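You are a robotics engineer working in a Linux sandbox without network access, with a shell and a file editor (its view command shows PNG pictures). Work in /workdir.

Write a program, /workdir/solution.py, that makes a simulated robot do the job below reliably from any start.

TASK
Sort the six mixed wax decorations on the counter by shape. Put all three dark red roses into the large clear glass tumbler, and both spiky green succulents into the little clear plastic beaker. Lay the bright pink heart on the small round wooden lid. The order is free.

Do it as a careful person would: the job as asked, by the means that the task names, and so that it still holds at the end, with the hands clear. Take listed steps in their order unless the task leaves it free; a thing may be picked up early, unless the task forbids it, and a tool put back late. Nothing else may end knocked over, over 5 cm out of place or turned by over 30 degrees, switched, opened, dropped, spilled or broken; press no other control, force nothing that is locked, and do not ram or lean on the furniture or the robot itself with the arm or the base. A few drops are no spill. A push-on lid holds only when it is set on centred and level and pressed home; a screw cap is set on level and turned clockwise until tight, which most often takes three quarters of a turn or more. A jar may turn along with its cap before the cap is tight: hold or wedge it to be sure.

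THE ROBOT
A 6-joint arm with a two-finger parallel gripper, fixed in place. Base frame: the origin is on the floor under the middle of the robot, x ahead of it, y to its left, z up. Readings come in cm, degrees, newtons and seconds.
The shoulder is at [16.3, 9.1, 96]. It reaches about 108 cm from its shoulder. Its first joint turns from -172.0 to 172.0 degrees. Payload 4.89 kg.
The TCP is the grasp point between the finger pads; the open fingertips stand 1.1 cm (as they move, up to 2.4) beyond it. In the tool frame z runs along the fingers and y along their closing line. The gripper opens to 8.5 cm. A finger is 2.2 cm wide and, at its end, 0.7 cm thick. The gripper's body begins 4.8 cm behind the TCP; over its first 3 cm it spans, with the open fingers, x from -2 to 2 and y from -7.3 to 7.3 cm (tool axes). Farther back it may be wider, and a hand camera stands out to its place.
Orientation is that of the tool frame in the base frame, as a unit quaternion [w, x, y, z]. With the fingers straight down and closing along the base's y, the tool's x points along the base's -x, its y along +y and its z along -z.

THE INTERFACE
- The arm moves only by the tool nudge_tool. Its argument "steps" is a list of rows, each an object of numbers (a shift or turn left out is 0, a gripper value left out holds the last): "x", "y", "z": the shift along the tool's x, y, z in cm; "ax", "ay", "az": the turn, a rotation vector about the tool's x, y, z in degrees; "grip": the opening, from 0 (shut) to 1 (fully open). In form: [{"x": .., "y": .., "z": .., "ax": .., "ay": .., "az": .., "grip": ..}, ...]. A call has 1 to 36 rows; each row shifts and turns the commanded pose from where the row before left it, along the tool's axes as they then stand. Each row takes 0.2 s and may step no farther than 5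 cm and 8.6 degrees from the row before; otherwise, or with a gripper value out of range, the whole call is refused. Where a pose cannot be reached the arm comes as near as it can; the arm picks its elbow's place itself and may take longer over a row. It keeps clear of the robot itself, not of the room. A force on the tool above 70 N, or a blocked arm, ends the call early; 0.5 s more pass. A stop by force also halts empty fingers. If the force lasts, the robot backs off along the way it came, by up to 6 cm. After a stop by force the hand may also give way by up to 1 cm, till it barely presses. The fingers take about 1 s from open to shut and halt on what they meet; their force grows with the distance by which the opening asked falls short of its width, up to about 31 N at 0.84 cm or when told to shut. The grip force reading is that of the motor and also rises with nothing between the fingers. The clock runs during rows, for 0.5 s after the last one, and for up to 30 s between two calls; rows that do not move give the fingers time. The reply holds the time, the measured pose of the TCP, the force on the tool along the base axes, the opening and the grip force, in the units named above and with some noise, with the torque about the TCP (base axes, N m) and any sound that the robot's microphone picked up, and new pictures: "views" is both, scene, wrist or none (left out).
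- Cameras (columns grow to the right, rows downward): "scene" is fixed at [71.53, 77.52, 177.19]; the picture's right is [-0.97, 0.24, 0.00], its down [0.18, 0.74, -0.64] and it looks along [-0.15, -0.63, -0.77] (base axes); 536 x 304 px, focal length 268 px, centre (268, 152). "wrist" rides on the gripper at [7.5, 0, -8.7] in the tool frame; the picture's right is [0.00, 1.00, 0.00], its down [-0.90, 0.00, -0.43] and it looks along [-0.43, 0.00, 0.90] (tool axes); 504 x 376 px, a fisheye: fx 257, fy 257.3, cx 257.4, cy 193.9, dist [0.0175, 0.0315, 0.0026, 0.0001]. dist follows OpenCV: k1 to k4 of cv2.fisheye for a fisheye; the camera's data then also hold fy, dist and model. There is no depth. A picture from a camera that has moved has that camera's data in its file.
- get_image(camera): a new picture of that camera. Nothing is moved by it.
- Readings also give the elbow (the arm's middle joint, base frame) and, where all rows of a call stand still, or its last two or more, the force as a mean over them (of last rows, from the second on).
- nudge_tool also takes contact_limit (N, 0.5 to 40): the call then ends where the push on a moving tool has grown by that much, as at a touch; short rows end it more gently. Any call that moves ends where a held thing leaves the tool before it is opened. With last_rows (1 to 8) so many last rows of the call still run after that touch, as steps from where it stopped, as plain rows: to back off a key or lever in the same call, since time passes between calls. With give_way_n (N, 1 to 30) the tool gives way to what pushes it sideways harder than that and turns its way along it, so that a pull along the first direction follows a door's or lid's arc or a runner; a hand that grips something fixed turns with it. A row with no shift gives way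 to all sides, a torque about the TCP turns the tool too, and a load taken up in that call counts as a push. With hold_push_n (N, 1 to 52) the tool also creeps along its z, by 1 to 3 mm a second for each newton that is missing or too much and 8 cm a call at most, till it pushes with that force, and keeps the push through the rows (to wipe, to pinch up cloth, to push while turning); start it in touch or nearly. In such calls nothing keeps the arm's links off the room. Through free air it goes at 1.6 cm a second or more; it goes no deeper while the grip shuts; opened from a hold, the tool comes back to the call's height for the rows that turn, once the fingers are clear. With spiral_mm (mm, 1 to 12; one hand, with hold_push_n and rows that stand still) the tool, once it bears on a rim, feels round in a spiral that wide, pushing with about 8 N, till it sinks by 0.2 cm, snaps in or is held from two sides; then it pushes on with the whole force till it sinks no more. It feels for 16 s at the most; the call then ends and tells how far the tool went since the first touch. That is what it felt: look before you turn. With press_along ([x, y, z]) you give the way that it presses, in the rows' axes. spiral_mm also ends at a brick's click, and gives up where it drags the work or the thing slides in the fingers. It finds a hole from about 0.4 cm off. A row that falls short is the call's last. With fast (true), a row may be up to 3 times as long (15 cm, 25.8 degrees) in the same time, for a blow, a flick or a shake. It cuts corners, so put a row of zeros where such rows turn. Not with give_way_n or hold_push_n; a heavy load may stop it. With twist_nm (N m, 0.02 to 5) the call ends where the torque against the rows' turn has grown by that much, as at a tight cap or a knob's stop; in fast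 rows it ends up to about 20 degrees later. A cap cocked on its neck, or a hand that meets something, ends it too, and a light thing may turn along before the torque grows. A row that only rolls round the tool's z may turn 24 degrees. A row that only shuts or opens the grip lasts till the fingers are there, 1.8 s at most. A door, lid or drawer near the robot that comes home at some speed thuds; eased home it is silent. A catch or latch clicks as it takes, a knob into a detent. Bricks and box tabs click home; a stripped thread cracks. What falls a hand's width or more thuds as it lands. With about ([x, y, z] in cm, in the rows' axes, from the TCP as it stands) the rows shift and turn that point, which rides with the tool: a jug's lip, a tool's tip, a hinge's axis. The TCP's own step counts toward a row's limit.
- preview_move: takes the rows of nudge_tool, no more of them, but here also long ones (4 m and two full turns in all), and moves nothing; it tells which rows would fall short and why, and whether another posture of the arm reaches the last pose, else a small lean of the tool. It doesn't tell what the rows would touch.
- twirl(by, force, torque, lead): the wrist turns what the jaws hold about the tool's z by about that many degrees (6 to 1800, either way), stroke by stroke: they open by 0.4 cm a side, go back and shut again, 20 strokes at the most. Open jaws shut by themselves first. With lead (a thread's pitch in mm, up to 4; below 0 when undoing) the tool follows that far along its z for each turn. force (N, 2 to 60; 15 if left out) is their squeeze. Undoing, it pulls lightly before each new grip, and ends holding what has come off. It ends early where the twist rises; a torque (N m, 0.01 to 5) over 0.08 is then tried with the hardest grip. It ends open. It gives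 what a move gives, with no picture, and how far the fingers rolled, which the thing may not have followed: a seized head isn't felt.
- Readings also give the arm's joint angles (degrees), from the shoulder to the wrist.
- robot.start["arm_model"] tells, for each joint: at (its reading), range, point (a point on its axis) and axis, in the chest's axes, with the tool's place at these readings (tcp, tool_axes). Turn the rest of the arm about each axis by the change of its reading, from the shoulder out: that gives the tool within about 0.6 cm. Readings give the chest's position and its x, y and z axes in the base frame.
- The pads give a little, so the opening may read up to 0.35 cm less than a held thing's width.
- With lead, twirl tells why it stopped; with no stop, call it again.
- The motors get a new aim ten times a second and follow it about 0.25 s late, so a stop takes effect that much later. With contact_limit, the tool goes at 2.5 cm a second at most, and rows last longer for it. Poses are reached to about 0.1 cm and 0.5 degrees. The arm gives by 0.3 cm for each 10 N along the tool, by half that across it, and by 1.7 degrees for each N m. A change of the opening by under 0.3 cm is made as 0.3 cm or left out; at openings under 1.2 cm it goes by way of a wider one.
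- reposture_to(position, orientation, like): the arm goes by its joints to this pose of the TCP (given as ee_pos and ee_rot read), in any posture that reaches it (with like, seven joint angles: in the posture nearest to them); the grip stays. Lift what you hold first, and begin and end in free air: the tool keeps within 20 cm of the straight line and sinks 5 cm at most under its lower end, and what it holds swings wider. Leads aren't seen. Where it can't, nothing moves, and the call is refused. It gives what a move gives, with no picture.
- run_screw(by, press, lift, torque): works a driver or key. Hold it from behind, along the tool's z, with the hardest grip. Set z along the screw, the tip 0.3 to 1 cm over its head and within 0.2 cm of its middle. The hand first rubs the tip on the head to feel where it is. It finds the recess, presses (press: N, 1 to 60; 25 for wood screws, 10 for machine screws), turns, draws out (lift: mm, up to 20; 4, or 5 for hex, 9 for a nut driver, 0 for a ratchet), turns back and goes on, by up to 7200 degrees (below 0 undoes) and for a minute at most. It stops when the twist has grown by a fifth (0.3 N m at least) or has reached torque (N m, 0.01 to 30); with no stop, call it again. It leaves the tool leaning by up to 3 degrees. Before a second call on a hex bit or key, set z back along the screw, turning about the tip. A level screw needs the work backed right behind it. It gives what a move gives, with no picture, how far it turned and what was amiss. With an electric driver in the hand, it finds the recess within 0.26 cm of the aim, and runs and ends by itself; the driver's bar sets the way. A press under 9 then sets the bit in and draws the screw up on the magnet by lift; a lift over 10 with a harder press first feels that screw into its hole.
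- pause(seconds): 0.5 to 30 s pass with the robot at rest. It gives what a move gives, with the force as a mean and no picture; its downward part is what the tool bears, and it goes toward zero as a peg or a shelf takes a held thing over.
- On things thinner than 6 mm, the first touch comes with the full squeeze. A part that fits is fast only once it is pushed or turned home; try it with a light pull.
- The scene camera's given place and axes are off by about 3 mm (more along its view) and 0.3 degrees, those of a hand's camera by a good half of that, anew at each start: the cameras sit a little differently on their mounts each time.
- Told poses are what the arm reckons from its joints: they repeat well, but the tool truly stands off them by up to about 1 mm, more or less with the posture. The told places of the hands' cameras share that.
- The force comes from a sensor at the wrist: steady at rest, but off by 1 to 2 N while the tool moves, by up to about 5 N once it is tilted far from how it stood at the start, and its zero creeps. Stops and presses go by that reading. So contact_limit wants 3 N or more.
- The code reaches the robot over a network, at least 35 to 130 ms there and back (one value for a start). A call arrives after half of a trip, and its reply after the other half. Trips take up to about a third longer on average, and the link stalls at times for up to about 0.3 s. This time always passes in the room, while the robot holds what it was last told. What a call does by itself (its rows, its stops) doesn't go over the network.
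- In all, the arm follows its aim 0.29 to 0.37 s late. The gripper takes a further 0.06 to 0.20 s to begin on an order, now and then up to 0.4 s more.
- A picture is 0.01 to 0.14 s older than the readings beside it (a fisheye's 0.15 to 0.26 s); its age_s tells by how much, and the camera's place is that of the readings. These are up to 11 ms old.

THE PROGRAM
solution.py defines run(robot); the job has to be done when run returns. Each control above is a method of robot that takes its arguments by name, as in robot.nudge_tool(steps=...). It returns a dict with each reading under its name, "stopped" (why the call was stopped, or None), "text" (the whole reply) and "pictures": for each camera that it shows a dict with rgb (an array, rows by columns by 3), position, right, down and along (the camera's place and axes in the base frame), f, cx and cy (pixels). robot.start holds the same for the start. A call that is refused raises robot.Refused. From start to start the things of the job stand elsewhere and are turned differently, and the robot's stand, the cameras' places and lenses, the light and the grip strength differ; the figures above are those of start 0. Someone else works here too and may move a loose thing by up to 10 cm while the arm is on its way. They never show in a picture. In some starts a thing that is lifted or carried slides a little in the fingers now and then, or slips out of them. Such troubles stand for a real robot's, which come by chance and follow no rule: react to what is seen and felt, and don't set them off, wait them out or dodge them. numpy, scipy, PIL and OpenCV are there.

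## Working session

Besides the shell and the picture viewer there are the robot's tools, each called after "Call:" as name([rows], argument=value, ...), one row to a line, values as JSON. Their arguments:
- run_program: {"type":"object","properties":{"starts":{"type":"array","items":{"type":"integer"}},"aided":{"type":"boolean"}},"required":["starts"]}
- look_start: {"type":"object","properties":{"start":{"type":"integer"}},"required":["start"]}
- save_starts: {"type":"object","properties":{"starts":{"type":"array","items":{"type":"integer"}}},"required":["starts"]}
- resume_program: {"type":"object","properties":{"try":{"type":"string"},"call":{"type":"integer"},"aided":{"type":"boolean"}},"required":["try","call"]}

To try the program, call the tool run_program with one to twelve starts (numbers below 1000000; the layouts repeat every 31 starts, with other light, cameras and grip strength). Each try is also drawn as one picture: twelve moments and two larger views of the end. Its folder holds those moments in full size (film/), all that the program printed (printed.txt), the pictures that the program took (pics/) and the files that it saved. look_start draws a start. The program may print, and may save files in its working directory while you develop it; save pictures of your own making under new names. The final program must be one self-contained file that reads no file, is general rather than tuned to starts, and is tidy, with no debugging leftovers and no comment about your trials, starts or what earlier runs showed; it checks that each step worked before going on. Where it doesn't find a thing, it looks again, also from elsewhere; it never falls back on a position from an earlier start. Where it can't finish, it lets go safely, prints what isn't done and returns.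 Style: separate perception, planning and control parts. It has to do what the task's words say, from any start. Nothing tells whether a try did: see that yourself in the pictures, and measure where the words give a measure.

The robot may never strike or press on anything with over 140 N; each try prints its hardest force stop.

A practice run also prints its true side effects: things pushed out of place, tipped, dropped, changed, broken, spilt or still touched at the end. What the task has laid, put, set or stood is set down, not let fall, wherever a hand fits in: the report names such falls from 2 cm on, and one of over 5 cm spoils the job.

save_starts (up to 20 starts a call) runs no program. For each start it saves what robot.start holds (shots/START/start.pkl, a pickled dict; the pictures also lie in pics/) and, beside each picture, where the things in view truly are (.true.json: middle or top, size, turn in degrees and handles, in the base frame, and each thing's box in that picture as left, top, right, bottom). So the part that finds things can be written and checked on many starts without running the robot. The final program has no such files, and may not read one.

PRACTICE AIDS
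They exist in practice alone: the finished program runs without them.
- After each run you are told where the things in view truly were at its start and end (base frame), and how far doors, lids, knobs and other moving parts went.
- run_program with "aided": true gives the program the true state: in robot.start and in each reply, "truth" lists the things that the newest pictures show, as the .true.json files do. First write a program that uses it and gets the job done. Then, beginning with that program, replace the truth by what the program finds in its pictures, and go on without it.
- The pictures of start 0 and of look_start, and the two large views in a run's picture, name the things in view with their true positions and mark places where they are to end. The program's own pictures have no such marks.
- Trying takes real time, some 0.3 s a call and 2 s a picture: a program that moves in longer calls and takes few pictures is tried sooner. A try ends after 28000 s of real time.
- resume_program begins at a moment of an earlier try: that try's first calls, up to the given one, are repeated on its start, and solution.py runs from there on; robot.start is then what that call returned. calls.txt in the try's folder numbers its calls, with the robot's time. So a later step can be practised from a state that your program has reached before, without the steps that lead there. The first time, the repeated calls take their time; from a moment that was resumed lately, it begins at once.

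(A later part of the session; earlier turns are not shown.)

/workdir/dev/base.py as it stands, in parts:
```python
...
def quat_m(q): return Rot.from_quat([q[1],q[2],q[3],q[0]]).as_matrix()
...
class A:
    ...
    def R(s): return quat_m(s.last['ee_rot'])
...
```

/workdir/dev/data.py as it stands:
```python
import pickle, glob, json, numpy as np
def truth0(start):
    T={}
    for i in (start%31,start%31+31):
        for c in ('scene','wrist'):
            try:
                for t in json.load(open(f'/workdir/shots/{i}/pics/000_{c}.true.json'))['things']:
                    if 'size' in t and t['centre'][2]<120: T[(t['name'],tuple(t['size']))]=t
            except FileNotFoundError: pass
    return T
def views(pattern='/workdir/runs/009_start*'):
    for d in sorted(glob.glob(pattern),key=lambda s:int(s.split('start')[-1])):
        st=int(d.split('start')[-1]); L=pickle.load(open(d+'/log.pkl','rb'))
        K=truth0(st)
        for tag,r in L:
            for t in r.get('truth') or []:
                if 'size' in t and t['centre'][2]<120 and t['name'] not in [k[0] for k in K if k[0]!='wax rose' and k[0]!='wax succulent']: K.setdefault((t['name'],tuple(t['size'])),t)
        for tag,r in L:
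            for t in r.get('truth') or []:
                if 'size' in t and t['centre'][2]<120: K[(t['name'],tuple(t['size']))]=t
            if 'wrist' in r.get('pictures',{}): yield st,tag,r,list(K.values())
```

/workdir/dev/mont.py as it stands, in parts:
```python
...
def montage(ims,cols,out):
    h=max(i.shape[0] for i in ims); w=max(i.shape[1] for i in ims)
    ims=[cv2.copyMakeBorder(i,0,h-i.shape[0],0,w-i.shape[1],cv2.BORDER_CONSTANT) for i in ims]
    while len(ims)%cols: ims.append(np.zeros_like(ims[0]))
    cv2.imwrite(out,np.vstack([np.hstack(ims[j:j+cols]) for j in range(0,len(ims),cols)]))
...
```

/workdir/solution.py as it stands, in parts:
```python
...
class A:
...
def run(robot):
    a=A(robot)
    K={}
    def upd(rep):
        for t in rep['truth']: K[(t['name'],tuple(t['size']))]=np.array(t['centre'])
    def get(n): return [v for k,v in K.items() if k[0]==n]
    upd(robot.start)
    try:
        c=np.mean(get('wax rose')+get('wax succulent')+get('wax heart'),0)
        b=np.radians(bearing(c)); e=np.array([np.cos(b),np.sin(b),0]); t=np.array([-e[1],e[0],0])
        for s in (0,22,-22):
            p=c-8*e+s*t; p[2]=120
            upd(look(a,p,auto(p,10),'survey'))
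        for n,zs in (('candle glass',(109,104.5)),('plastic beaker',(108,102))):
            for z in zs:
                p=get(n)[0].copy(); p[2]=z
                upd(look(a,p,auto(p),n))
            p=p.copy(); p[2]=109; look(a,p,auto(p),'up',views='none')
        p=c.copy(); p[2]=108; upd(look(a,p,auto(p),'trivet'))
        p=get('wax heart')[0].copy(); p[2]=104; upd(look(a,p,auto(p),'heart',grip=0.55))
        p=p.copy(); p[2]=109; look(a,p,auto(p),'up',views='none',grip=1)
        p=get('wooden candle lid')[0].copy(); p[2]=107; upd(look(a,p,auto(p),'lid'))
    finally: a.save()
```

View /workdir/pics/m1.png

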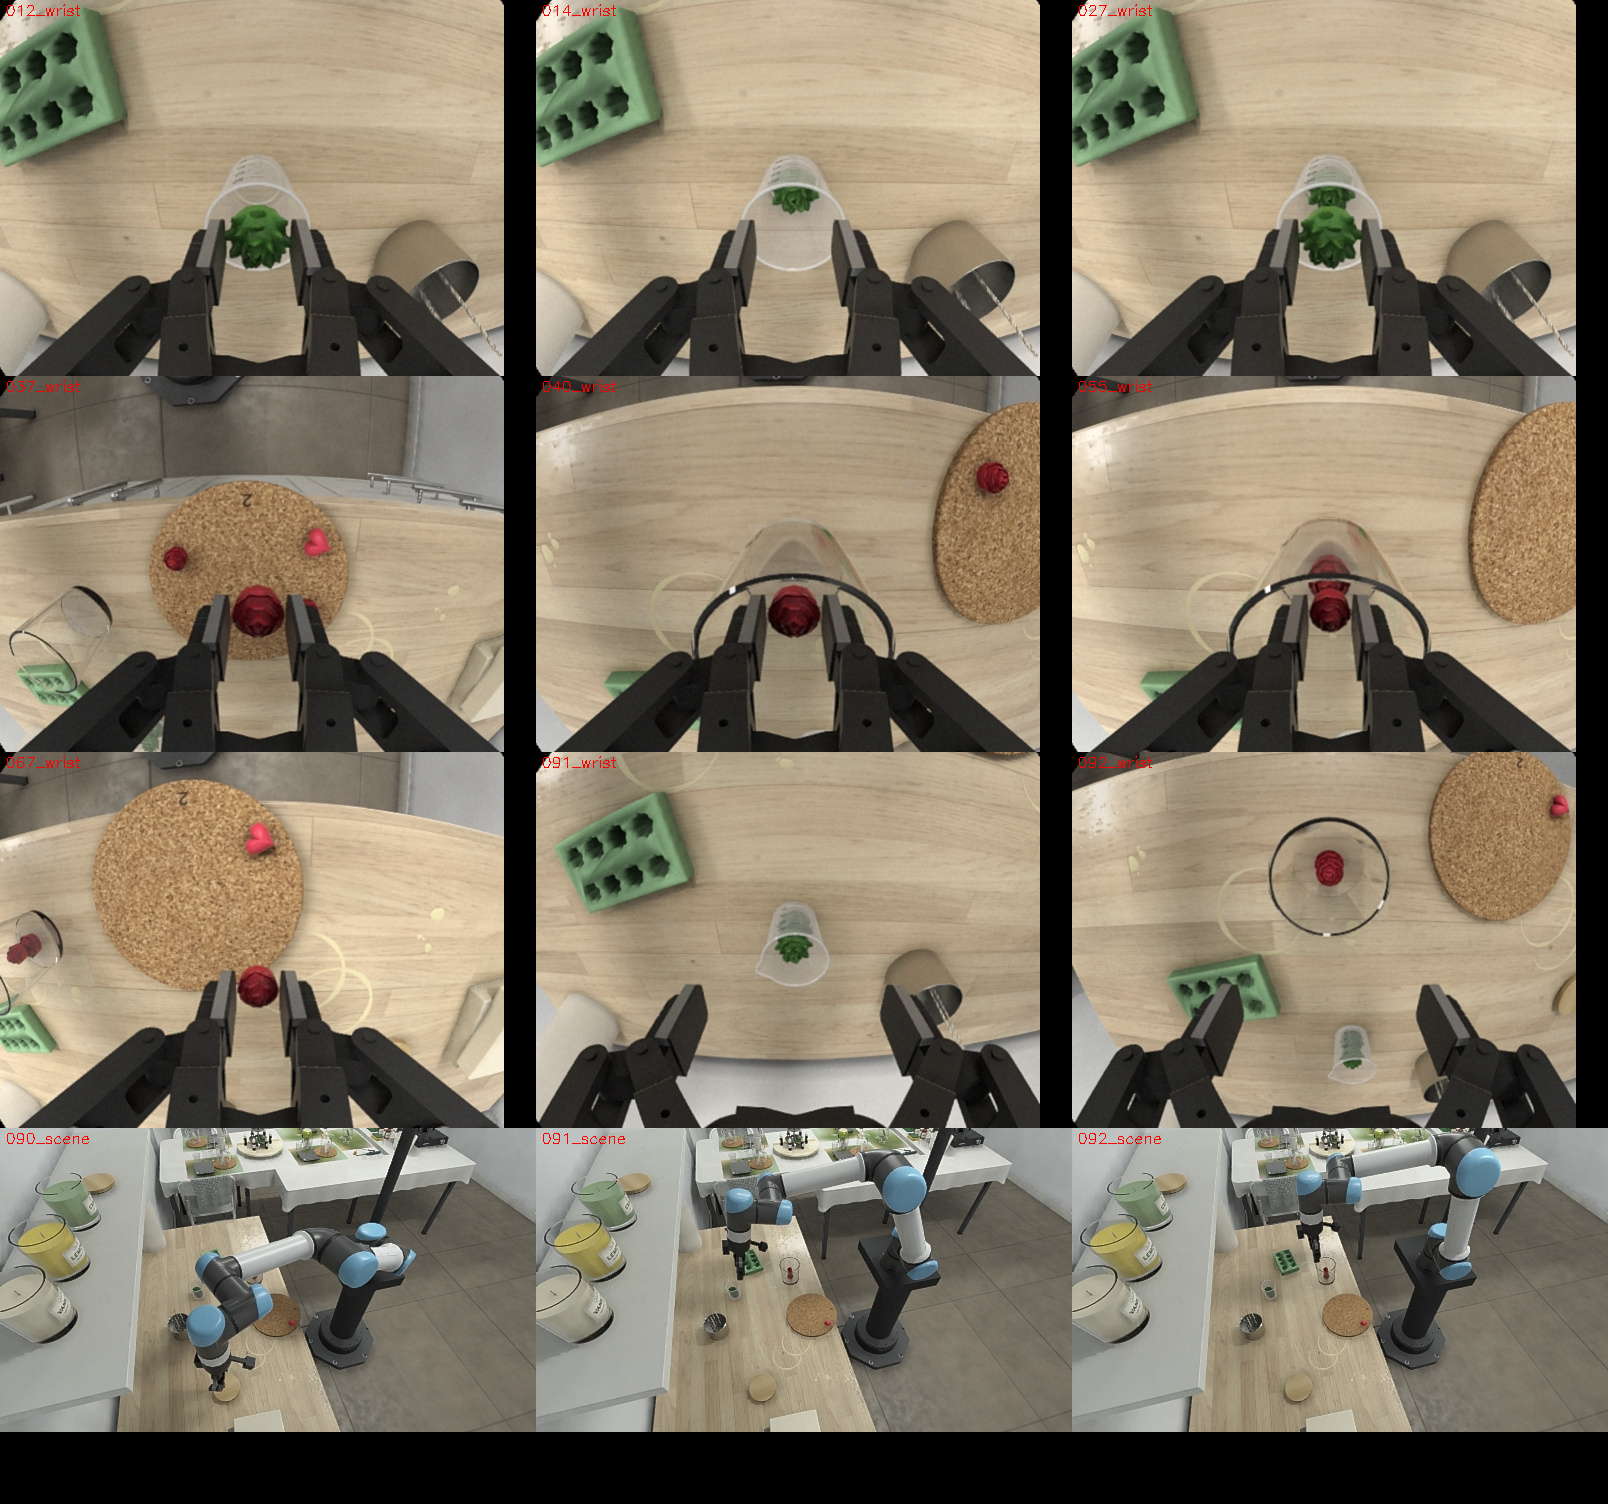

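```bash
cd /workdir; cat > dev/perc.py <<'E'
from dataclasses import dataclass
from typing import Callable
import cv2
import numpy as np
from scipy.spatial.transform import Rotation

LIGHT, WARM = 0, 1

def tip_length(gap):
    swing = np.arcsin(np.clip((gap / 2 - 0.57) / 5.75, -1, 1))
    return 5.75 * np.cos(swing) - 3.3

def box(x, y, z):
    return np.array([(a, b, c) for a in x for b in y for c in z], float)

def finger_boxes(gap):
    tip, half = tip_length(gap), gap / 2
    boxes = []
    for side in (-1, 1):
        boxes.append(box((-1.1, 1.1), (side * half, side * (half + 0.7)), (tip, tip - 0.8)))
        boxes.append(box((-1.1, 1.1), (side * half, side * (half + 1.4)), (tip - 0.8, tip - 4.2)))
        boxes.append(box((-1.6, 1.6), (side * half, side * (half + 3.1)), (tip - 4.2, tip - 6.5)))
    return boxes

class View:
    def __init__(self, picture, hand=None):
        self.origin = np.array(picture["position"], float)
        self.axes = np.array([picture["right"], picture["down"], picture["along"]], float)
        self.focal = np.array([picture["f"], picture.get("fy", picture["f"])], float)
        self.centre = np.array([picture["cx"], picture["cy"]], float)
        self.dist = np.array(picture["dist"], float) if picture.get("model") == "fisheye" else None
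        self.rgb = np.asarray(picture["rgb"], np.float32)
        self.clear = self._clear_pixels(hand)
        logs = np.log(self.rgb + 10)
        warm = cv2.GaussianBlur(logs[..., :2].mean(2) - logs[..., 2], (0, 0), 0.8)
        self.cues = np.dstack([logs.mean(2), warm])
        self.cues[~self.clear] = np.nan

    def _bend(self, angle):
        return angle * (1 + sum(k * angle ** (2 * i + 2) for i, k in enumerate(self.dist)))

    def pixels(self, points):
        local = (np.asarray(points, float) - self.origin) @ self.axes.T
        if self.dist is None:
            return self.centre + self.focal * local[..., :2] / np.maximum(local[..., 2:], 1e-3)
        off_axis = np.maximum(np.linalg.norm(local[..., :2], axis=-1, keepdims=True), 1e-9)
        return self.centre + self.focal * local[..., :2] * self._bend(np.arctan2(off_axis, local[..., 2:])) / off_axis

    def rays(self, pixels):
        flat = (np.asarray(pixels, float) - self.centre) / self.focal
        radius = np.maximum(np.linalg.norm(flat, axis=-1, keepdims=True), 1e-9)
        if self.dist is None:
            angle = np.arctan(radius)
        else:
            table = np.linspace(0, 1.5, 300)
            angle = np.interp(radius, self._bend(table), table)
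        return np.concatenate([flat / radius * np.sin(angle), np.cos(angle)], -1) @ self.axes

    def _clear_pixels(self, hand):
        hidden = np.zeros(self.rgb.shape[:2], np.uint8)
        if hand is not None:
            position, axes, gap = hand
            tip = tip_length(gap)
            for corners in finger_boxes(gap):
                outline = self.pixels(position + corners @ axes.T)
                cv2.fillConvexPoly(hidden, cv2.convexHull(outline.round().astype(np.int32)), 1)
            root = self.pixels(position + axes @ (0, 0, tip - 5.5))[1]
            hidden[int(root):] = 1
            hidden = cv2.dilate(hidden, np.ones((11, 11), np.uint8))
            hidden[self.rgb.max(2) < 3] = 1
        return hidden == 0

    def from_above(self, image, middle, z, cells, cell):
        steps = np.arange(-cells, cells + 1) * cell
        x, y = np.meshgrid(middle[0] + steps, middle[1] + steps, indexing="ij")
        where = self.pixels(np.dstack([x, y, np.full_like(x, z)])).astype(np.float32) - PIXEL_OFFSET
        return cv2.remap(image, where[..., 0], where[..., 1], cv2.INTER_LINEAR, borderValue=(np.nan,) * 4)
PIXEL_OFFSET=0.5

def dark_rim(at):
    return (np.minimum(at(-0.4, LIGHT), at(0.4, LIGHT)) - at(0, LIGHT)) / 0.35

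def pale_cup(at):
    return (np.minimum(at(0.45, WARM), at(1.1, WARM)) - np.maximum(at(0, WARM), at(-0.5, WARM))) / 0.06

def pale_rim(at):
    pale = lambda d: at(d, LIGHT) - 1.5 * at(d, WARM)
    return (pale(0) - np.maximum(pale(-0.25), pale(0.25))) / 0.1

def warm_disc(at):
    return (np.minimum(at(-0.4, WARM), at(-1.5, WARM)) - at(0.5, WARM)) / 0.12

def dark_disc(at):
    return (np.minimum(at(0.5, LIGHT), at(1.2, LIGHT)) - np.maximum(at(-0.7, LIGHT), at(-1.5, LIGHT))) / 0.3

def circle_scores(view, cue, radius, z, middle, reach, cell, least=0.7, sides=40):
    cells, border = int(reach / cell), int((radius + 1.3) / cell) + 1
    plan = view.from_above(view.cues, middle, z, cells + border, cell).transpose(2, 0, 1).copy()
    size = 2 * cells + 1
    total, seen = np.zeros((2, size, size), np.float32)
    for angle in np.arange(sides) * 2 * np.pi / sides:
        def at(offset, channel):
            i, j = (border + round((radius + offset) * f(angle) / cell) for f in (np.cos, np.sin))
            return plan[channel, i:i + size, j:j + size]
        vote = np.tanh(cue(at))
        seen += np.isfinite(vote)
        total += np.nan_to_num(vote)
    return total / np.maximum(seen, least * sides), seen / sides

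def peaks(scores, middle, cell, count, apart):
    scores = scores.copy(); out = []
    for _ in range(count):
        i, j = np.unravel_index(scores.argmax(), scores.shape)
        out.append((float(scores[i, j]), np.asarray(middle[:2]) + (np.array([i, j]) - len(scores) // 2) * cell))
        cv2.circle(scores, (int(j), int(i)), int(apart / cell), -1, -1)
    return out
E
cat > dev/t2.py <<'E'
import sys,time; sys.path.insert(0,'dev')
from data import *; from perc import *; from base import quat_m; from mont import montage
def mk(r): return View(r['pictures']['wrist'],(np.array(r['ee_pos']),quat_m(r['ee_rot']),r['finger_gap']))
if __name__=='__main__':
    ims=[]
    for st,tag,r,T in views():
        if st in(1,9) and tag in('survey','heart'):
            v=mk(r); im=v.rgb[:,:,::-1].astype(np.uint8).copy(); im[~v.clear,2]+=70; ims.append(im)
    montage(ims[2:8],3,'pics/m1.png')
    C={'candle glass':(dark_rim,3.8,100.1),'plastic beaker':(pale_cup,2.6,97.3),'wooden candle lid':(warm_disc,4.2,92.5),'wick tin':(dark_disc,3.85,97),'number two cork trivet':(warm_disc,9.5,92)}
    for name,(cue,rad,z) in C.items():
        print(name); t0=time.time()
        for st,tag,r,T in views():
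            if tag!='survey': continue
            v=mk(r); c=[np.array(t['centre'][:2]) for t in T if t['name']==name]
            if not c: continue
            c=c[0]; mid=np.array(r['ee_pos'][:2])
            S,seen=circle_scores(v,cue,rad,z,mid,42,0.2)
            P=peaks(S,mid,0.2,4,3)
            tr=[(s,np.linalg.norm(p-c)) for s,p in P if np.linalg.norm(p-c)<2]; fa=[s for s,p in P if np.linalg.norm(p-c)>=2]
            ij=np.round((c-mid)/0.2).astype(int)+len(S)//2
            vis=seen[tuple(ij)] if (ij>=0).all() and (ij<len(S)).all() else 0
            print('%2d v%.1f %s f%.2f |'%(st,vis,'%.2f/%.1f'%tr[0] if tr else '   -    ',fa[0]),end=' ' if (k:=globals().get('k',0)+1)%3 else '\n')
        print(time.time()-t0)
E
python3 dev/t2.py
```

```text
candle glass
 1 v1.0 0.61/0.2 f0.15 |  1 v0.0    -     f0.10 |  1 v1.0 0.69/0.2 f0.09 |
 2 v1.0 0.82/0.5 f0.10 |  2 v0.0    -     f0.12 |  2 v0.9 0.66/0.2 f0.11 |
 4 v0.5 0.49/0.4 f0.07 |  4 v0.0    -     f0.11 |  4 v1.0 0.55/0.2 f0.08 |
 6 v1.0 0.69/0.2 f0.09 |  6 v0.0    -     f0.20 |  6 v1.0 0.73/0.2 f0.11 |
 8 v0.0    -     f0.24 |  8 v0.0    -     f0.05 |  8 v1.0 0.63/0.2 f0.12 |
 9 v1.0 0.64/0.4 f0.08 |  9 v0.0    -     f0.17 |  9 v1.0 0.79/0.3 f0.12 |
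10 v0.6 0.31/0.3 f0.09 | 10 v0.0    -     f0.03 | 10 v1.0 0.58/0.2 f0.07 |
13 v0.4 0.59/0.8 f0.07 | 13 v0.0    -     f0.04 | 13 v0.2 0.29/0.4 f0.14 |
16 v1.0 0.80/0.1 f0.09 | 16 v0.3 0.35/0.3 f0.07 | 16 v1.0 0.88/0.2 f0.08 |
17 v1.0 0.69/0.2 f0.15 | 17 v0.6 0.56/0.3 f0.09 | 17 v0.5 0.64/0.1 f0.09 |
21 v1.0 0.79/0.0 f0.15 | 21 v0.0    -     f0.16 | 21 v1.0 0.86/0.3 f0.09 |
30 v0.6 0.61/0.1 f0.05 | 30 v0.1 0.10/0.5 f0.04 | 30 v0.2 0.21/0.1 f0.04 |
2.2640247344970703
plastic beaker
 1 v1.0    -     f0.43 |  1 v0.0    -     f0.29 |  1 v0.9 0.57/0.2 f0.38 |
 2 v0.1    -     f0.44 |  2 v0.0    -     f0.34 |  2 v1.0    -     f0.44 |
 4 v0.6    -     f0.35 |  4 v1.0 0.26/0.6 f0.31 |  4 v0.8 0.44/0.5 f0.38 |
 6 v0.2    -     f0.34 |  6 v0.0    -     f0.35 |  6 v1.0 0.35/0.2 f0.45 |
 8 v0.6    -     f0.41 |  8 v0.2    -     f0.41 |  8 v1.0 0.37/0.2 f0.48 |
 9 v1.0    -     f0.40 |  9 v0.0    -     f0.39 |  9 v1.0 0.47/0.2 f0.36 |
10 v1.0 0.40/0.3 f0.39 | 10 v0.0    -     f0.34 | 10 v1.0 0.45/0.2 f0.46 |
13 v1.0 0.48/0.7 f0.38 | 13 v0.2    -     f0.37 | 13 v1.0 0.68/0.4 f0.52 |
16 v1.0 0.28/0.1 f0.36 | 16 v0.0    -     f0.39 | 16 v1.0 0.55/0.1 f0.34 |
17 v1.0 0.31/0.2 f0.37 | 17 v0.0    -     f0.37 | 17 v1.0 0.73/0.4 f0.41 |
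21 v1.0    -     f0.47 | 21 v0.0    -     f0.40 | 21 v1.0    -     f0.37 |
30 v0.5    -     f0.39 | 30 v0.0    -     f0.34 | 30 v1.0 0.42/0.5 f0.50 |
2.266895055770874
wooden candle lid
 1 v0.4 0.45/1.1 f0.31 |  1 v0.6 0.66/0.9 f0.30 |  1 v0.0    -     f0.28 |
 2 v0.0 0.48/0.8 f0.31 |  2 v1.0 0.61/0.4 f0.27 |  2 v0.0    -     f0.31 |
 4 v1.0 0.47/0.9 f0.28 |  4 v1.0 0.56/0.4 f0.27 |  4 v0.0    -     f0.28 |
 6 v0.0    -     f0.28 |  6 v0.8 0.59/0.3 f0.25 |  6 v0.0    -     f0.28 |
 8 v0.6 0.50/1.2 f0.29 |  8 v1.0 0.60/0.8 f0.26 |  8 v0.0    -     f0.26 |
 9 v1.0 0.55/0.8 f0.27 |  9 v1.0 0.54/0.4 f0.27 |  9 v0.0    -     f0.33 |
10 v1.0 0.51/1.0 f0.27 | 10 v1.0 0.58/0.4 f0.27 | 10 v0.0    -     f0.28 |
13 v1.0 0.59/0.2 f0.26 | 13 v1.0 0.60/0.5 f0.28 | 13 v0.5 0.58/1.3 f0.26 |
16 v1.0 0.57/0.8 f0.27 | 16 v1.0 0.57/0.3 f0.26 | 16 v0.0 0.42/1.9 f0.28 |
17 v1.0 0.48/0.6 f0.27 | 17 v0.7 0.54/0.8 f0.28 | 17 v1.0 0.45/0.6 f0.31 |
21 v0.3 0.36/1.5 f0.28 | 21 v1.0 0.61/0.8 f0.29 | 21 v0.0    -     f0.26 |
30 v0.0 0.53/1.7 f0.27 | 30 v0.9 0.61/1.0 f0.26 | 30 v0.0    -     f0.27 |
2.312509536743164
wick tin
 1 v0.6 0.71/0.4 f0.42 |  1 v0.0    -     f0.49 |  1 v0.0    -     f0.45 |
 2 v1.0 0.90/0.4 f0.46 |  2 v0.0    -     f0.45 |  2 v1.0 0.89/0.3 f0.44 |
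 4 v1.0 0.87/0.6 f0.44 |  4 v0.2 0.49/1.0 f0.54 |  4 v1.0 0.87/0.5 f0.46 |
 6 v0.9 0.71/0.4 f0.54 |  6 v1.0 0.79/0.6 f0.45 |  6 v0.7 0.64/1.0 f0.53 |
 8 v1.0 0.81/0.3 f0.47 |  8 v1.0 0.88/0.3 f0.49 |  8 v0.4 0.60/0.3 f0.48 |
 9 v1.0 0.86/0.7 f0.49 |  9 v0.0    -     f0.43 |  9 v1.0 0.91/0.2 f0.42 |
10 v1.0 0.84/0.5 f0.50 | 10 v1.0 0.89/0.4 f0.45 | 10 v0.5 0.67/0.4 f0.44 |
13 v1.0 0.87/0.5 f0.56 | 13 v1.0 0.86/1.0 f0.54 | 13 v0.6 0.69/0.7 f0.62 |
16 v1.0 0.87/0.5 f0.43 | 16 v0.8 0.80/0.4 f0.41 | 16 v1.0 0.85/0.3 f0.49 |
17 v1.0 0.74/0.2 f0.44 | 17 v1.0 0.86/0.4 f0.46 | 17 v0.9 0.62/0.6 f0.53 |
21 v1.0 0.73/0.5 f0.47 | 21 v1.0 0.76/0.3 f0.43 | 21 v1.0 0.68/0.4 f0.46 |
30 v1.0 0.78/0.4 f0.51 | 30 v1.0 0.83/0.4 f0.46 | 30 v0.6 0.62/0.6 f0.51 |
2.24062180519104
number two cork trivet
 1 v1.0 0.89/0.2 f0.23 |  1 v1.0 0.88/0.1 f0.20 |  1 v1.0 0.88/0.5 f0.19 |
 2 v1.0 0.91/0.3 f0.16 |  2 v1.0 0.89/0.7 f0.18 |  2 v1.0 0.90/0.0 f0.22 |
 4 v1.0 0.91/0.3 f0.20 |  4 v1.0 0.90/0.2 f0.21 |  4 v1.0 0.91/0.2 f0.15 |
 6 v1.0 0.90/0.2 f0.16 |  6 v1.0 0.88/0.2 f0.28 |  6 v1.0 0.88/0.3 f0.16 |
 8 v1.0 0.89/0.4 f0.15 |  8 v1.0 0.88/0.4 f0.29 |  8 v1.0 0.90/0.5 f0.17 |
 9 v1.0 0.90/0.3 f0.19 |  9 v1.0 0.89/0.2 f0.18 |  9 v1.0 0.90/0.5 f0.20 |
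10 v1.0 0.88/0.1 f0.19 | 10 v1.0 0.87/0.1 f0.31 | 10 v1.0 0.88/0.5 f0.16 |
13 v1.0 0.86/0.3 f0.18 | 13 v1.0 0.86/0.8 f0.29 | 13 v1.0 0.88/0.1 f0.17 |
16 v1.0 0.90/0.2 f0.22 | 16 v1.0 0.90/0.3 f0.19 | 16 v1.0 0.91/0.5 f0.18 |
17 v1.0 0.87/0.2 f0.17 | 17 v1.0 0.85/0.4 f0.29 | 17 v1.0 0.87/0.0 f0.16 |
21 v1.0 0.86/0.1 f0.22 | 21 v1.0 0.88/0.1 f0.22 | 21 v1.0 0.89/0.4 f0.17 |
30 v1.0 0.87/0.5 f0.16 | 30 v1.0 0.86/0.5 f0.30 | 30 v1.0 0.88/0.6 f0.15 |
2.3939616680145264
```

View /workdir/pics/m1.png

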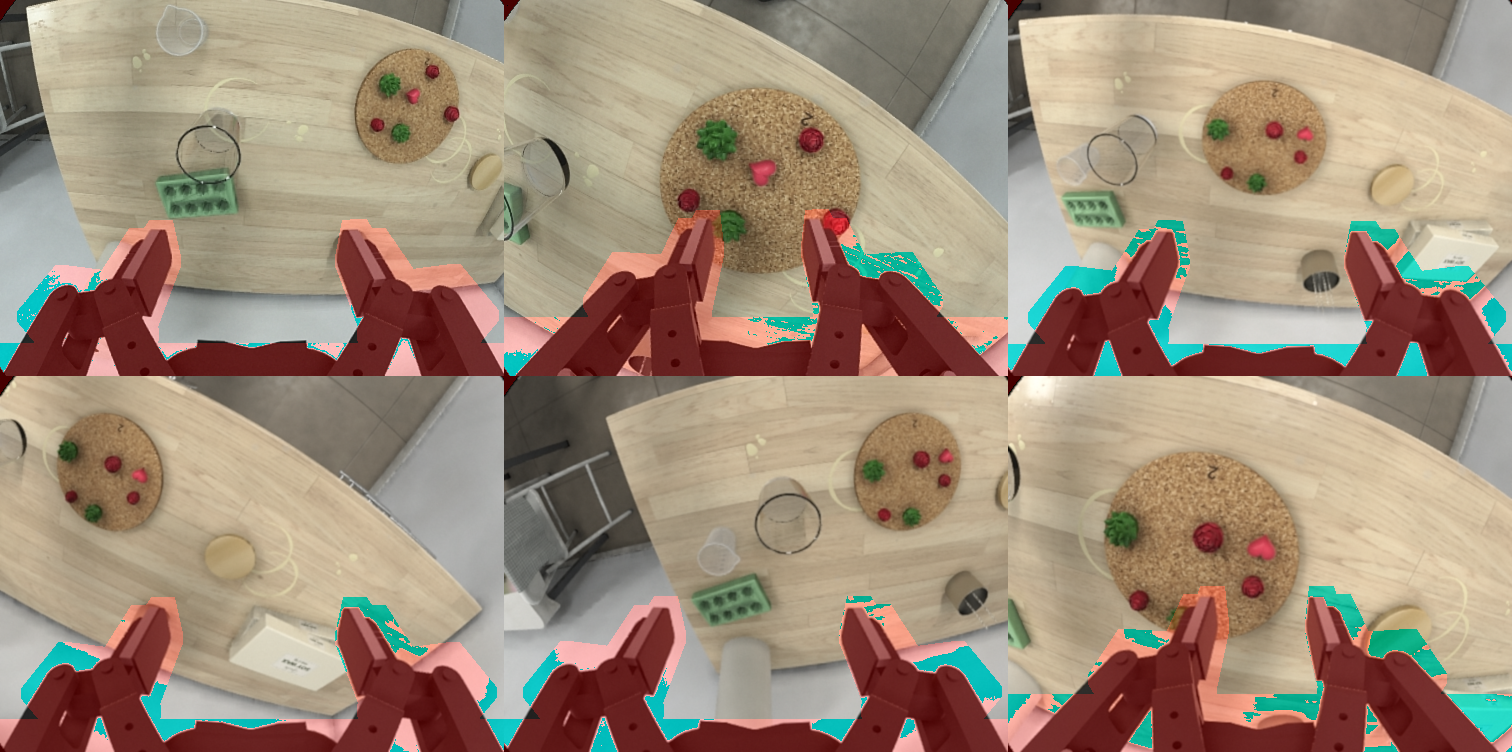

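```bash
cd /workdir; cat > dev/t3.py <<'E'
import sys,time; sys.path.insert(0,'dev')
from t2 import *
ims=[]; k=0
for st,tag,r,T in views():
    if tag!='survey': continue
    k+=1
    if k%3: continue
    v=mk(r); L=np.log(v.rgb+10)
    w=cv2.GaussianBlur(L[...,:2].mean(2)-L[...,2],(0,0),1.0)
    ref=np.median(w[60:220,130:380]); 
    im=cv2.applyColorMap(np.clip((ref-w)/0.25*128+100,0,255).astype(np.uint8),cv2.COLORMAP_TURBO)[:280]
    c=[np.array(t['centre']) for t in T if t['name']=='plastic beaker'][0]
    u=v.pixels(c).astype(int); sl=(slice(max(0,u[1]-5),u[1]+5),slice(max(0,u[0]-5),u[0]+5))
    Lr=np.median(L[60:220,130:380].reshape(-1,3),0)
    print(st,'ref warm %.2f'%ref,'counter',np.exp(Lr).round()-10,'beaker-counter',(L[sl].reshape(-1,3).mean(0)-Lr).round(2))
    cv2.putText(im,str(st),(5,15),0,0.5,(255,255,255),1); ims.append(im)
montage(ims,3,'pics/m1.png')
E
python3 dev/t3.py
```

```text
1 ref warm 0.19 counter [176. 167. 140.] beaker-counter [-0.1  -0.08 -0.03]
2 ref warm 0.22 counter [185. 168. 140.] beaker-counter [-0.03  0.01  0.11]
4 ref warm 0.21 counter [193. 176. 149.] beaker-counter [-0.07 -0.02  0.08]
6 ref warm 0.21 counter [182. 166. 139.] beaker-counter [-0.04 -0.01  0.08]
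8 ref warm 0.22 counter [189. 170. 142.] beaker-counter [-0.04  0.01  0.1 ]
9 ref warm 0.22 counter [172. 157. 132.] beaker-counter [-0.07 -0.02  0.06]
10 ref warm 0.17 counter [198. 188. 162.] beaker-counter [-0.04 -0.01  0.05]
13 ref warm 0.22 counter [177. 160. 131.] beaker-counter [-0.06 -0.02  0.04]
16 ref warm 0.24 counter [208. 184. 153.] beaker-counter [-0.02  0.01  0.06]
17 ref warm 0.15 counter [192. 184. 159.] beaker-counter [-0.05 -0.03  0.02]
21 ref warm 0.23 counter [166. 150. 125.] beaker-counter [-0.01  0.03  0.11]
30 ref warm 0.23 counter [161. 143. 118.] beaker-counter [-0.1  -0.06  0.02]
```

View /workdir/pics/m1.png

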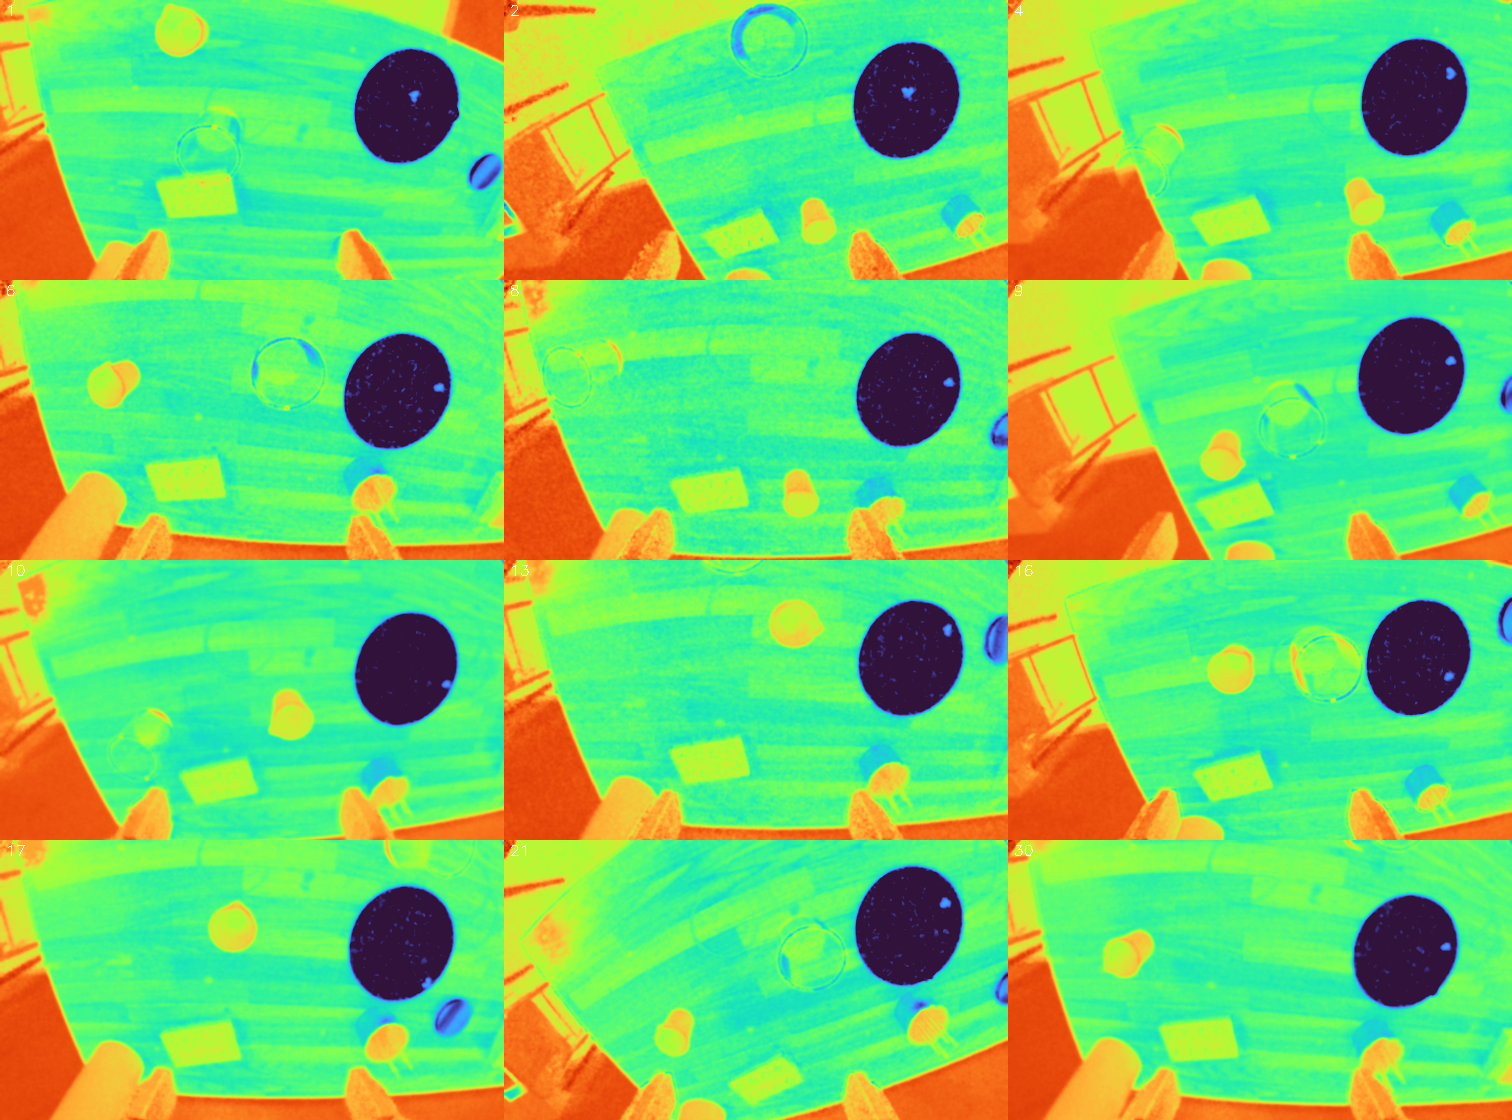

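```bash
cd /workdir; python3 - <<'E'
s=open('dev/perc.py').read()
s=s[:s.index('def dark_rim(at)')]
s=s.replace('LIGHT, WARM = 0, 1','LIGHT, WARM, GREEN = 0, 1, 2')
s=s.replace('''        warm = cv2.GaussianBlur(logs[..., :2].mean(2) - logs[..., 2], (0, 0), 0.8)
        self.cues = np.dstack([logs.mean(2), warm])''','''        red, green, blue = cv2.split(cv2.GaussianBlur(logs, (0, 0), 0.8))
        self.cues = np.dstack([logs.mean(2), (red + green) / 2 - blue, green - red])''')
s=s.replace('''        boxes.append(box((-1.6, 1.6), (side * half, side * (half + 3.1)), (tip - 4.2, tip - 6.5)))
''','''        boxes.append(np.vstack([box((-1.1, 1.1), (side * half, side * (half + 3.1)), (tip - 4.2,)),
                                box((-1.9, 1.9), (side * (half - 0.3), side * 6.0), (tip - 8,))]))
''')
s+='''
def dark_line(at):
    return (np.minimum(at(-0.4), at(0.4)) - at(0))[..., LIGHT] / 0.35

def pale_line(at):
    inner, line, outer = (at(d) @ np.float32([1, -1.5, 0]) for d in (-0.25, 0, 0.25))
    return (line - np.maximum(inner, outer)) / 0.1

def pale_patch(at):
    inner = at(-0.4)
    step = np.minimum(at(0.5), at(1.1))[..., WARM] - inner[..., WARM]
    other = np.abs(at(0.5) - inner)
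    return np.minimum(step / 0.04, 3 - np.maximum(other[..., LIGHT] / 0.12, other[..., GREEN] / 0.05))

def warm_patch(at):
    return (np.minimum(at(-0.4), at(-1.5)) - at(0.5))[..., WARM] / 0.08

def dark_patch(at):
    return (np.minimum(at(0.5), at(1.2)) - np.maximum(at(-0.7), at(-1.5)))[..., LIGHT] / 0.3

def outline_scores(view, cue, radius, foot, counter, height, middle, reach, cell, least=0.7, sides=32):
    top, grain = counter + height, min(cell, 0.15)
    cells = int((reach + radius + 8) / grain)
    plan = view.from_above(view.cues, middle, top, cells, grain)
    steps = np.arange(-int(reach / cell), int(reach / cell) + 1, dtype=np.float32) * cell
    centres = np.dstack(np.meshgrid(steps, steps, indexing="ij"))
    shrink = np.float32((view.origin[2] - top) / (view.origin[2] - counter))
    drift = (np.float32(view.origin[:2] - middle[:2]) - centres) * (1 - shrink)
    total, seen = np.zeros((2, len(steps), len(steps)), np.float32)
    for angle in np.arange(sides) * 2 * np.pi / sides:
        way = np.float32([np.cos(angle), np.sin(angle)])
        edge = centres + radius * way
        if foot:
            sticks_out = drift @ way + foot * shrink > radius
            edge = np.where(sticks_out[..., None], centres + drift + foot * shrink * way, edge)
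        def at(offset):
            where = (edge + offset * way) / grain + cells
            return cv2.remap(plan, where[..., 1], where[..., 0], cv2.INTER_LINEAR, borderValue=(np.nan,) * 4)
        vote = np.tanh(cue(at))
        seen += np.isfinite(vote)
        total += np.nan_to_num(vote)
    return total / np.maximum(seen, least * sides), seen / sides

def peaks(scores, middle, cell, count, apart):
    scores = scores.copy(); out = []
    for _ in range(count):
        i, j = np.unravel_index(scores.argmax(), scores.shape)
        out.append((float(scores[i, j]), np.asarray(middle[:2]) + (np.array([i, j]) - len(scores) // 2) * cell))
        cv2.circle(scores, (int(j), int(i)), int(apart / cell), -1, -1)
    return out
'''
open('dev/perc.py','w').write(s)
E
cat > dev/t4.py <<'E'
import sys,time; sys.path.insert(0,'dev')
from t2 import *
C={'plastic beaker':(pale_patch,2.7,2.0,6.3,0.4),'wooden candle lid':(warm_patch,4.2,4.2,1.5,0.4)}
for name,(cue,rad,foot,h,cell) in C.items():
    print(name); t0=time.time(); k=0
    for st,tag,r,T in views():
        if tag not in('survey',): continue
        v=mk(r); c=[np.array(t['centre'][:2]) for t in T if t['name']==name]
        if not c: continue
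        c=c[0]; mid=np.array(r['ee_pos'][:2])
        S,seen=outline_scores(v,cue,rad,foot,91,h,mid,42,cell)
        P=peaks(S,mid,cell,4,4)
        tr=[(s,np.linalg.norm(p-c)) for s,p in P if np.linalg.norm(p-c)<2]; fa=[(s,p) for s,p in P if np.linalg.norm(p-c)>=2]
        near=min(T,key=lambda t:np.linalg.norm(t['centre'][:2]-fa[0][1])); nn=near['name'].split()[-1][:5] if np.linalg.norm(near['centre'][:2]-fa[0][1])<8 else '     '
        ij=np.round((c-mid)/cell).astype(int)+len(S)//2
        vis=seen[tuple(ij)] if (ij>=0).all() and (ij<len(S)).all() else 0
        k+=1
        print('%2d v%.1f %s f%.2f %5s|'%(st,vis,'%.2f/%.1f'%tr[0] if tr else '   -    ',fa[0][0],nn),end=' ' if k%3 else '\n')
    print(time.time()-t0)
E
python3 dev/t4.py
```

```text
plastic beaker
 1 v1.0 0.87/0.2 f0.41 glass|  1 v0.0    -     f0.41      |  1 v0.8 0.95/0.2 f0.60      |
 2 v0.5 0.70/0.6 f0.47      |  2 v0.5 0.65/0.6 f0.48      |  2 v1.0 0.96/0.4 f0.49      |
 4 v0.8 0.96/0.3 f0.45  roll|  4 v1.0 0.94/0.8 f0.49 beake|  4 v0.7 0.95/0.6 f0.49  roll|
 6 v0.4 0.64/0.4 f0.51  wick|  6 v0.0    -     f0.44      |  6 v1.0 0.95/0.2 f0.62  wick|
 8 v0.7 0.96/0.4 f0.51      |  8 v0.5 0.73/0.1 f0.48      |  8 v1.0 0.95/0.2 f0.45  wick|
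 9 v1.0 0.87/0.4 f0.47 glass|  9 v0.0    -     f0.45      |  9 v1.0 0.95/0.6 f0.49  roll|
10 v1.0 0.94/0.7 f0.48      | 10 v0.4 0.60/0.3 f0.50      | 10 v1.0 0.95/0.4 f0.62      |
13 v1.0 0.96/0.5 f0.53  wick| 13 v0.3 0.56/1.1 f0.48   tin| 13 v1.0 0.87/0.7 f0.66  wick|
16 v1.0 0.91/0.1 f0.45      | 16 v0.0    -     f0.41      | 16 v1.0 0.95/0.2 f0.44  roll|
17 v1.0 0.95/0.2 f0.55  wick| 17 v0.0    -     f0.45 glass| 17 v1.0 0.96/0.4 f0.49 heart|
21 v1.0 0.92/0.1 f0.55      | 21 v0.0    -     f0.48  slab| 21 v1.0 0.95/0.3 f0.54  rose|
30 v0.5 0.78/0.2 f0.53  wick| 30 v0.0    -     f0.47      | 30 v1.0 0.93/0.5 f0.67  wick|
6.609732627868652
wooden candle lid
 1 v0.4 0.52/0.3 f0.33 succu|  1 v0.7 0.77/0.2 f0.38  rose|  1 v0.0    -     f0.35  rose|
 2 v0.0 0.63/0.3 f0.39 succu|  2 v1.0 0.80/0.2 f0.32 succu|  2 v0.0    -     f0.37   tin|
 4 v1.0 0.75/0.4 f0.31   lid|  4 v1.0 0.77/0.4 f0.32  rose|  4 v0.0    -     f0.33      |
 6 v0.0    -     f0.37      |  6 v0.7 0.78/0.6 f0.33 succu|  6 v0.0    -     f0.33      |
 8 v0.7 0.74/0.3 f0.43      |  8 v1.0 0.79/0.3 f0.30  rose|  8 v0.0    -     f0.36  rose|
 9 v1.0 0.73/0.5 f0.30 beake|  9 v1.0 0.71/0.6 f0.31  rose|  9 v0.0    -     f0.37   tin|
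10 v1.0 0.75/0.5 f0.39      | 10 v1.0 0.77/0.4 f0.32  rose| 10 v0.0    -     f0.33      |
13 v1.0 0.79/0.2 f0.45      | 13 v1.0 0.77/0.4 f0.34 succu| 13 v0.6 0.64/0.4 f0.38 succu|
16 v1.0 0.78/0.4 f0.32 succu| 16 v1.0 0.73/0.3 f0.29 succu| 16 v0.0    -     f0.34      |
17 v1.0 0.68/0.3 f0.45      | 17 v0.7 0.70/0.2 f0.35  rose| 17 v1.0 0.68/0.4 f0.40      |
21 v0.3 0.41/0.2 f0.34      | 21 v1.0 0.79/0.1 f0.31      | 21 v0.0    -     f0.35      |
30 v0.0 0.60/1.1 f0.33      | 30 v0.9 0.77/0.3 f0.31  rose| 30 v0.0    -     f0.30      |
5.692931175231934
```

```bash
cd /workdir; cat > dev/t5.py <<'E'
import sys,time; sys.path.insert(0,'dev')
from t2 import *
import collections
C={'candle glass':(dark_line,[3.7,3.75,3.8,3.85,3.9],9.1),'plastic beaker':(pale_line,[2.5,2.55,2.6,2.65,2.7],6.3)}
E=collections.defaultdict(list)
for st,tag,r,T in views():
    if tag not in C: continue
    cue,rads,h=C[tag]
    v=mk(r); c=[np.array(t['centre'][:2]) for t in T if t['name']==tag][0]
    best=[]
    for rad in rads:
        S,seen=outline_scores(v,cue,rad,0,91,h,c,0.8,0.04,sides=64)
        S=cv2.GaussianBlur(S,(0,0),1)
        best.append(peaks(S,c,0.04,1,1)[0]+(rad,seen[20,20]))
    s,p,rad,vis=max(best,key=lambda b:b[0]); R=quat_m(r['ee_rot']); e=R.T@np.r_[p-c,0]
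    E[st].append('%s z%.0f s%.2f r%.2f v%.1f e %+.2f %+.2f'%(tag.split()[1][:2],r['ee_pos'][2],s,rad,vis,e[0],e[1]))
for st in E: print('%2d'%st,' | '.join(E[st]))
E
python3 dev/t5.py
```

```text
 1 gl z109 s0.91 r3.80 v1.0 e -0.04 -0.16 | gl z105 s0.98 r3.80 v0.8 e -0.08 -0.24 | be z108 s0.71 r2.60 v1.0 e -0.05 -0.16 | be z102 s0.77 r2.60 v1.0 e -0.01 -0.16
 2 gl z109 s0.93 r3.80 v1.0 e -0.04 +0.17 | gl z105 s0.98 r3.80 v1.0 e -0.04 +0.17 | be z108 s0.68 r2.60 v1.0 e -0.03 +0.12 | be z102 s0.73 r2.60 v1.0 e +0.01 +0.12
 4 gl z109 s0.94 r3.85 v1.0 e -0.21 -0.09 | gl z105 s0.95 r3.90 v1.0 e -0.21 -0.10 | be z108 s0.73 r2.65 v1.0 e -0.20 -0.18 | be z102 s0.75 r2.65 v1.0 e -0.19 -0.14
 6 gl z109 s0.95 r3.90 v1.0 e -0.26 +0.12 | gl z105 s0.96 r3.90 v1.0 e -0.30 +0.08 | be z108 s0.63 r2.70 v1.0 e -0.14 +0.10 | be z102 s0.72 r2.70 v1.0 e -0.27 +0.09
 8 gl z109 s0.88 r3.85 v1.0 e +0.25 -0.00 | gl z105 s0.96 r3.85 v1.0 e +0.22 +0.01 | be z108 s0.73 r2.60 v1.0 e +0.25 -0.01 | be z102 s0.73 r2.65 v1.0 e +0.20 +0.02
 9 gl z109 s0.88 r3.80 v1.0 e -0.08 -0.31 | gl z105 s0.92 r3.80 v1.0 e -0.12 -0.27 | be z108 s0.67 r2.60 v1.0 e -0.08 -0.31 | be z102 s0.75 r2.60 v1.0 e -0.05 -0.32
10 gl z109 s0.82 r3.85 v1.0 e -0.08 -0.06 | gl z105 s0.96 r3.80 v1.0 e -0.02 -0.08 | be z108 s0.70 r2.60 v1.0 e -0.00 -0.12 | be z102 s0.70 r2.60 v1.0 e +0.04 -0.12
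13 gl z109 s0.91 r3.75 v1.0 e -0.03 +0.28 | gl z104 s0.96 r3.70 v1.0 e +0.01 +0.24 | be z108 s0.57 r2.55 v1.0 e -0.02 +0.28 | be z102 s0.73 r2.55 v1.0 e +0.02 +0.24
16 gl z109 s0.94 r3.80 v1.0 e -0.08 -0.08 | gl z105 s0.97 r3.75 v1.0 e -0.04 -0.04 | be z108 s0.69 r2.60 v1.0 e -0.01 -0.08 | be z102 s0.79 r2.60 v1.0 e -0.05 -0.07
17 gl z109 s0.86 r3.80 v1.0 e +0.05 +0.19 | gl z105 s0.94 r3.80 v1.0 e +0.02 +0.27 | be z108 s0.59 r2.60 v1.0 e +0.08 +0.20 | be z102 s0.72 r2.60 v1.0 e +0.08 +0.20
21 gl z109 s0.93 r3.80 v1.0 e +0.07 -0.14 | gl z104 s0.97 r3.80 v1.0 e +0.11 -0.12 | be z108 s0.68 r2.60 v1.0 e +0.04 -0.20 | be z102 s0.76 r2.60 v1.0 e +0.03 -0.16
30 gl z109 s0.88 r3.75 v1.0 e +0.28 -0.08 | gl z105 s0.91 r3.75 v1.0 e +0.27 -0.04 | be z108 s0.62 r2.60 v1.0 e +0.29 -0.13 | be z102 s0.70 r2.60 v1.0 e +0.30 -0.13
```

```bash
cd /workdir; cat > dev/t6.py <<'E'
import sys,time; sys.path.insert(0,'dev')
from t2 import *
import collections
D=collections.defaultdict(list); ims=[]
for st,tag,r,T in views():
    if tag not in('survey','trivet','heart'): continue
    v=mk(r); L=np.log(v.rgb+10); ref=np.median(L[v.clear][::7],0)
    L2=L-ref
    for t in T:
        n=t['name']
        if n in('wax rose','wax heart','wax succulent','decoration mould','number two cork trivet'):
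            c=np.array(t['centre']); rad={'decoration mould':3,'number two cork trivet':9}.get(n,0.7)
            g=np.random.RandomState(0).uniform(-rad,rad,(200,3)); g[:,2]=0; g=g[np.hypot(g[:,0],g[:,1])<rad]
            u=v.pixels(c+g+[0,0,0.3]).astype(int)
            if (u<0).any() or (u[:,0]>503).any() or (u[:,1]>375).any() or not v.clear[u[:,1],u[:,0]].all(): continue
            x=L2[u[:,1],u[:,0]]
            D[n].append([st,*np.percentile(x[:,0]-x[:,1],[10,50,90]),*np.percentile(x[:,1]-x[:,2],[10,50,90]),*np.percentile(x[:,0],[10,50,90]),np.median(x[:,1])])
    if tag=='heart':
        c=np.mean([t['centre'] for t in T if t['name'].startswith('wax')],0)
        im=v.from_above(v.rgb,c,92.8,200,0.05); im=np.nan_to_num(im)[:,:,::-1].astype(np.uint8).copy(); cv2.putText(im,str(st),(5,15),0,0.5,(0,0,255),1); ims.append(im)
montage(ims,4,'pics/m1.png')
np.set_printoptions(precision=2,suppress=True,linewidth=200)
print('R-G p10 p50 p90 | G-B p10 p50 p90 | R p10 p50 p90 | G')
for n,x in D.items():
    x=np.array(x)[:,1:]; print(n,len(x)); print('  min',x.min(0)); print('  med',np.median(x,0)); print('  max',x.max(0))
E
python3 dev/t6.py
```

```text
R-G p10 p50 p90 | G-B p10 p50 p90 | R p10 p50 p90 | G
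wax rose 177
  min [ 0.01  0.15  0.94 -0.42 -0.35 -0.29 -1.09 -0.75 -0.64 -1.75]
  med [ 0.83  0.99  1.11 -0.31 -0.26 -0.17 -0.59 -0.37 -0.24 -1.38]
  max [ 0.96  1.16  1.39 -0.2   0.05  0.16 -0.31 -0.12 -0.02 -0.35]
wax succulent 112
  min [-0.65 -0.54 -0.49  0.34  0.45  0.54 -1.75 -1.4  -1.23 -0.91]
  med [-0.55 -0.5  -0.45  0.45  0.52  0.62 -1.32 -1.11 -0.93 -0.62]
  max [-0.47 -0.4  -0.16  0.51  0.58  0.77 -1.08 -0.95 -0.76 -0.46]
wax heart 60
  min [ 0.24  0.71  0.89 -0.38 -0.35 -0.32 -0.34 -0.14 -0.02 -1.02]
  med [ 0.76  0.89  0.95 -0.34 -0.31 -0.21 -0.09  0.08  0.16 -0.82]
  max [ 0.89  0.95  1.02 -0.3  -0.07  0.19  0.04  0.2   0.27 -0.65]
decoration mould 31
  min [-0.36 -0.33 -0.31  0.06  0.09  0.13 -1.16 -0.73 -0.49 -0.41]
  med [-0.35 -0.31 -0.29  0.1   0.12  0.15 -0.91 -0.59 -0.34 -0.27]
  max [-0.32 -0.28 -0.22  0.12  0.13  0.18 -0.74 -0.44 -0.19 -0.14]
number two cork trivet 48
  min [-0.18  0.13  0.17 -0.2   0.15  0.19 -0.9  -0.39 -0.22 -0.56]
  med [ 0.11  0.15  0.22  0.12  0.17  0.22 -0.45 -0.2  -0.08 -0.35]
  max [ 0.15  0.18  0.86  0.17  0.2   0.41 -0.35 -0.1   0.04 -0.26]
```

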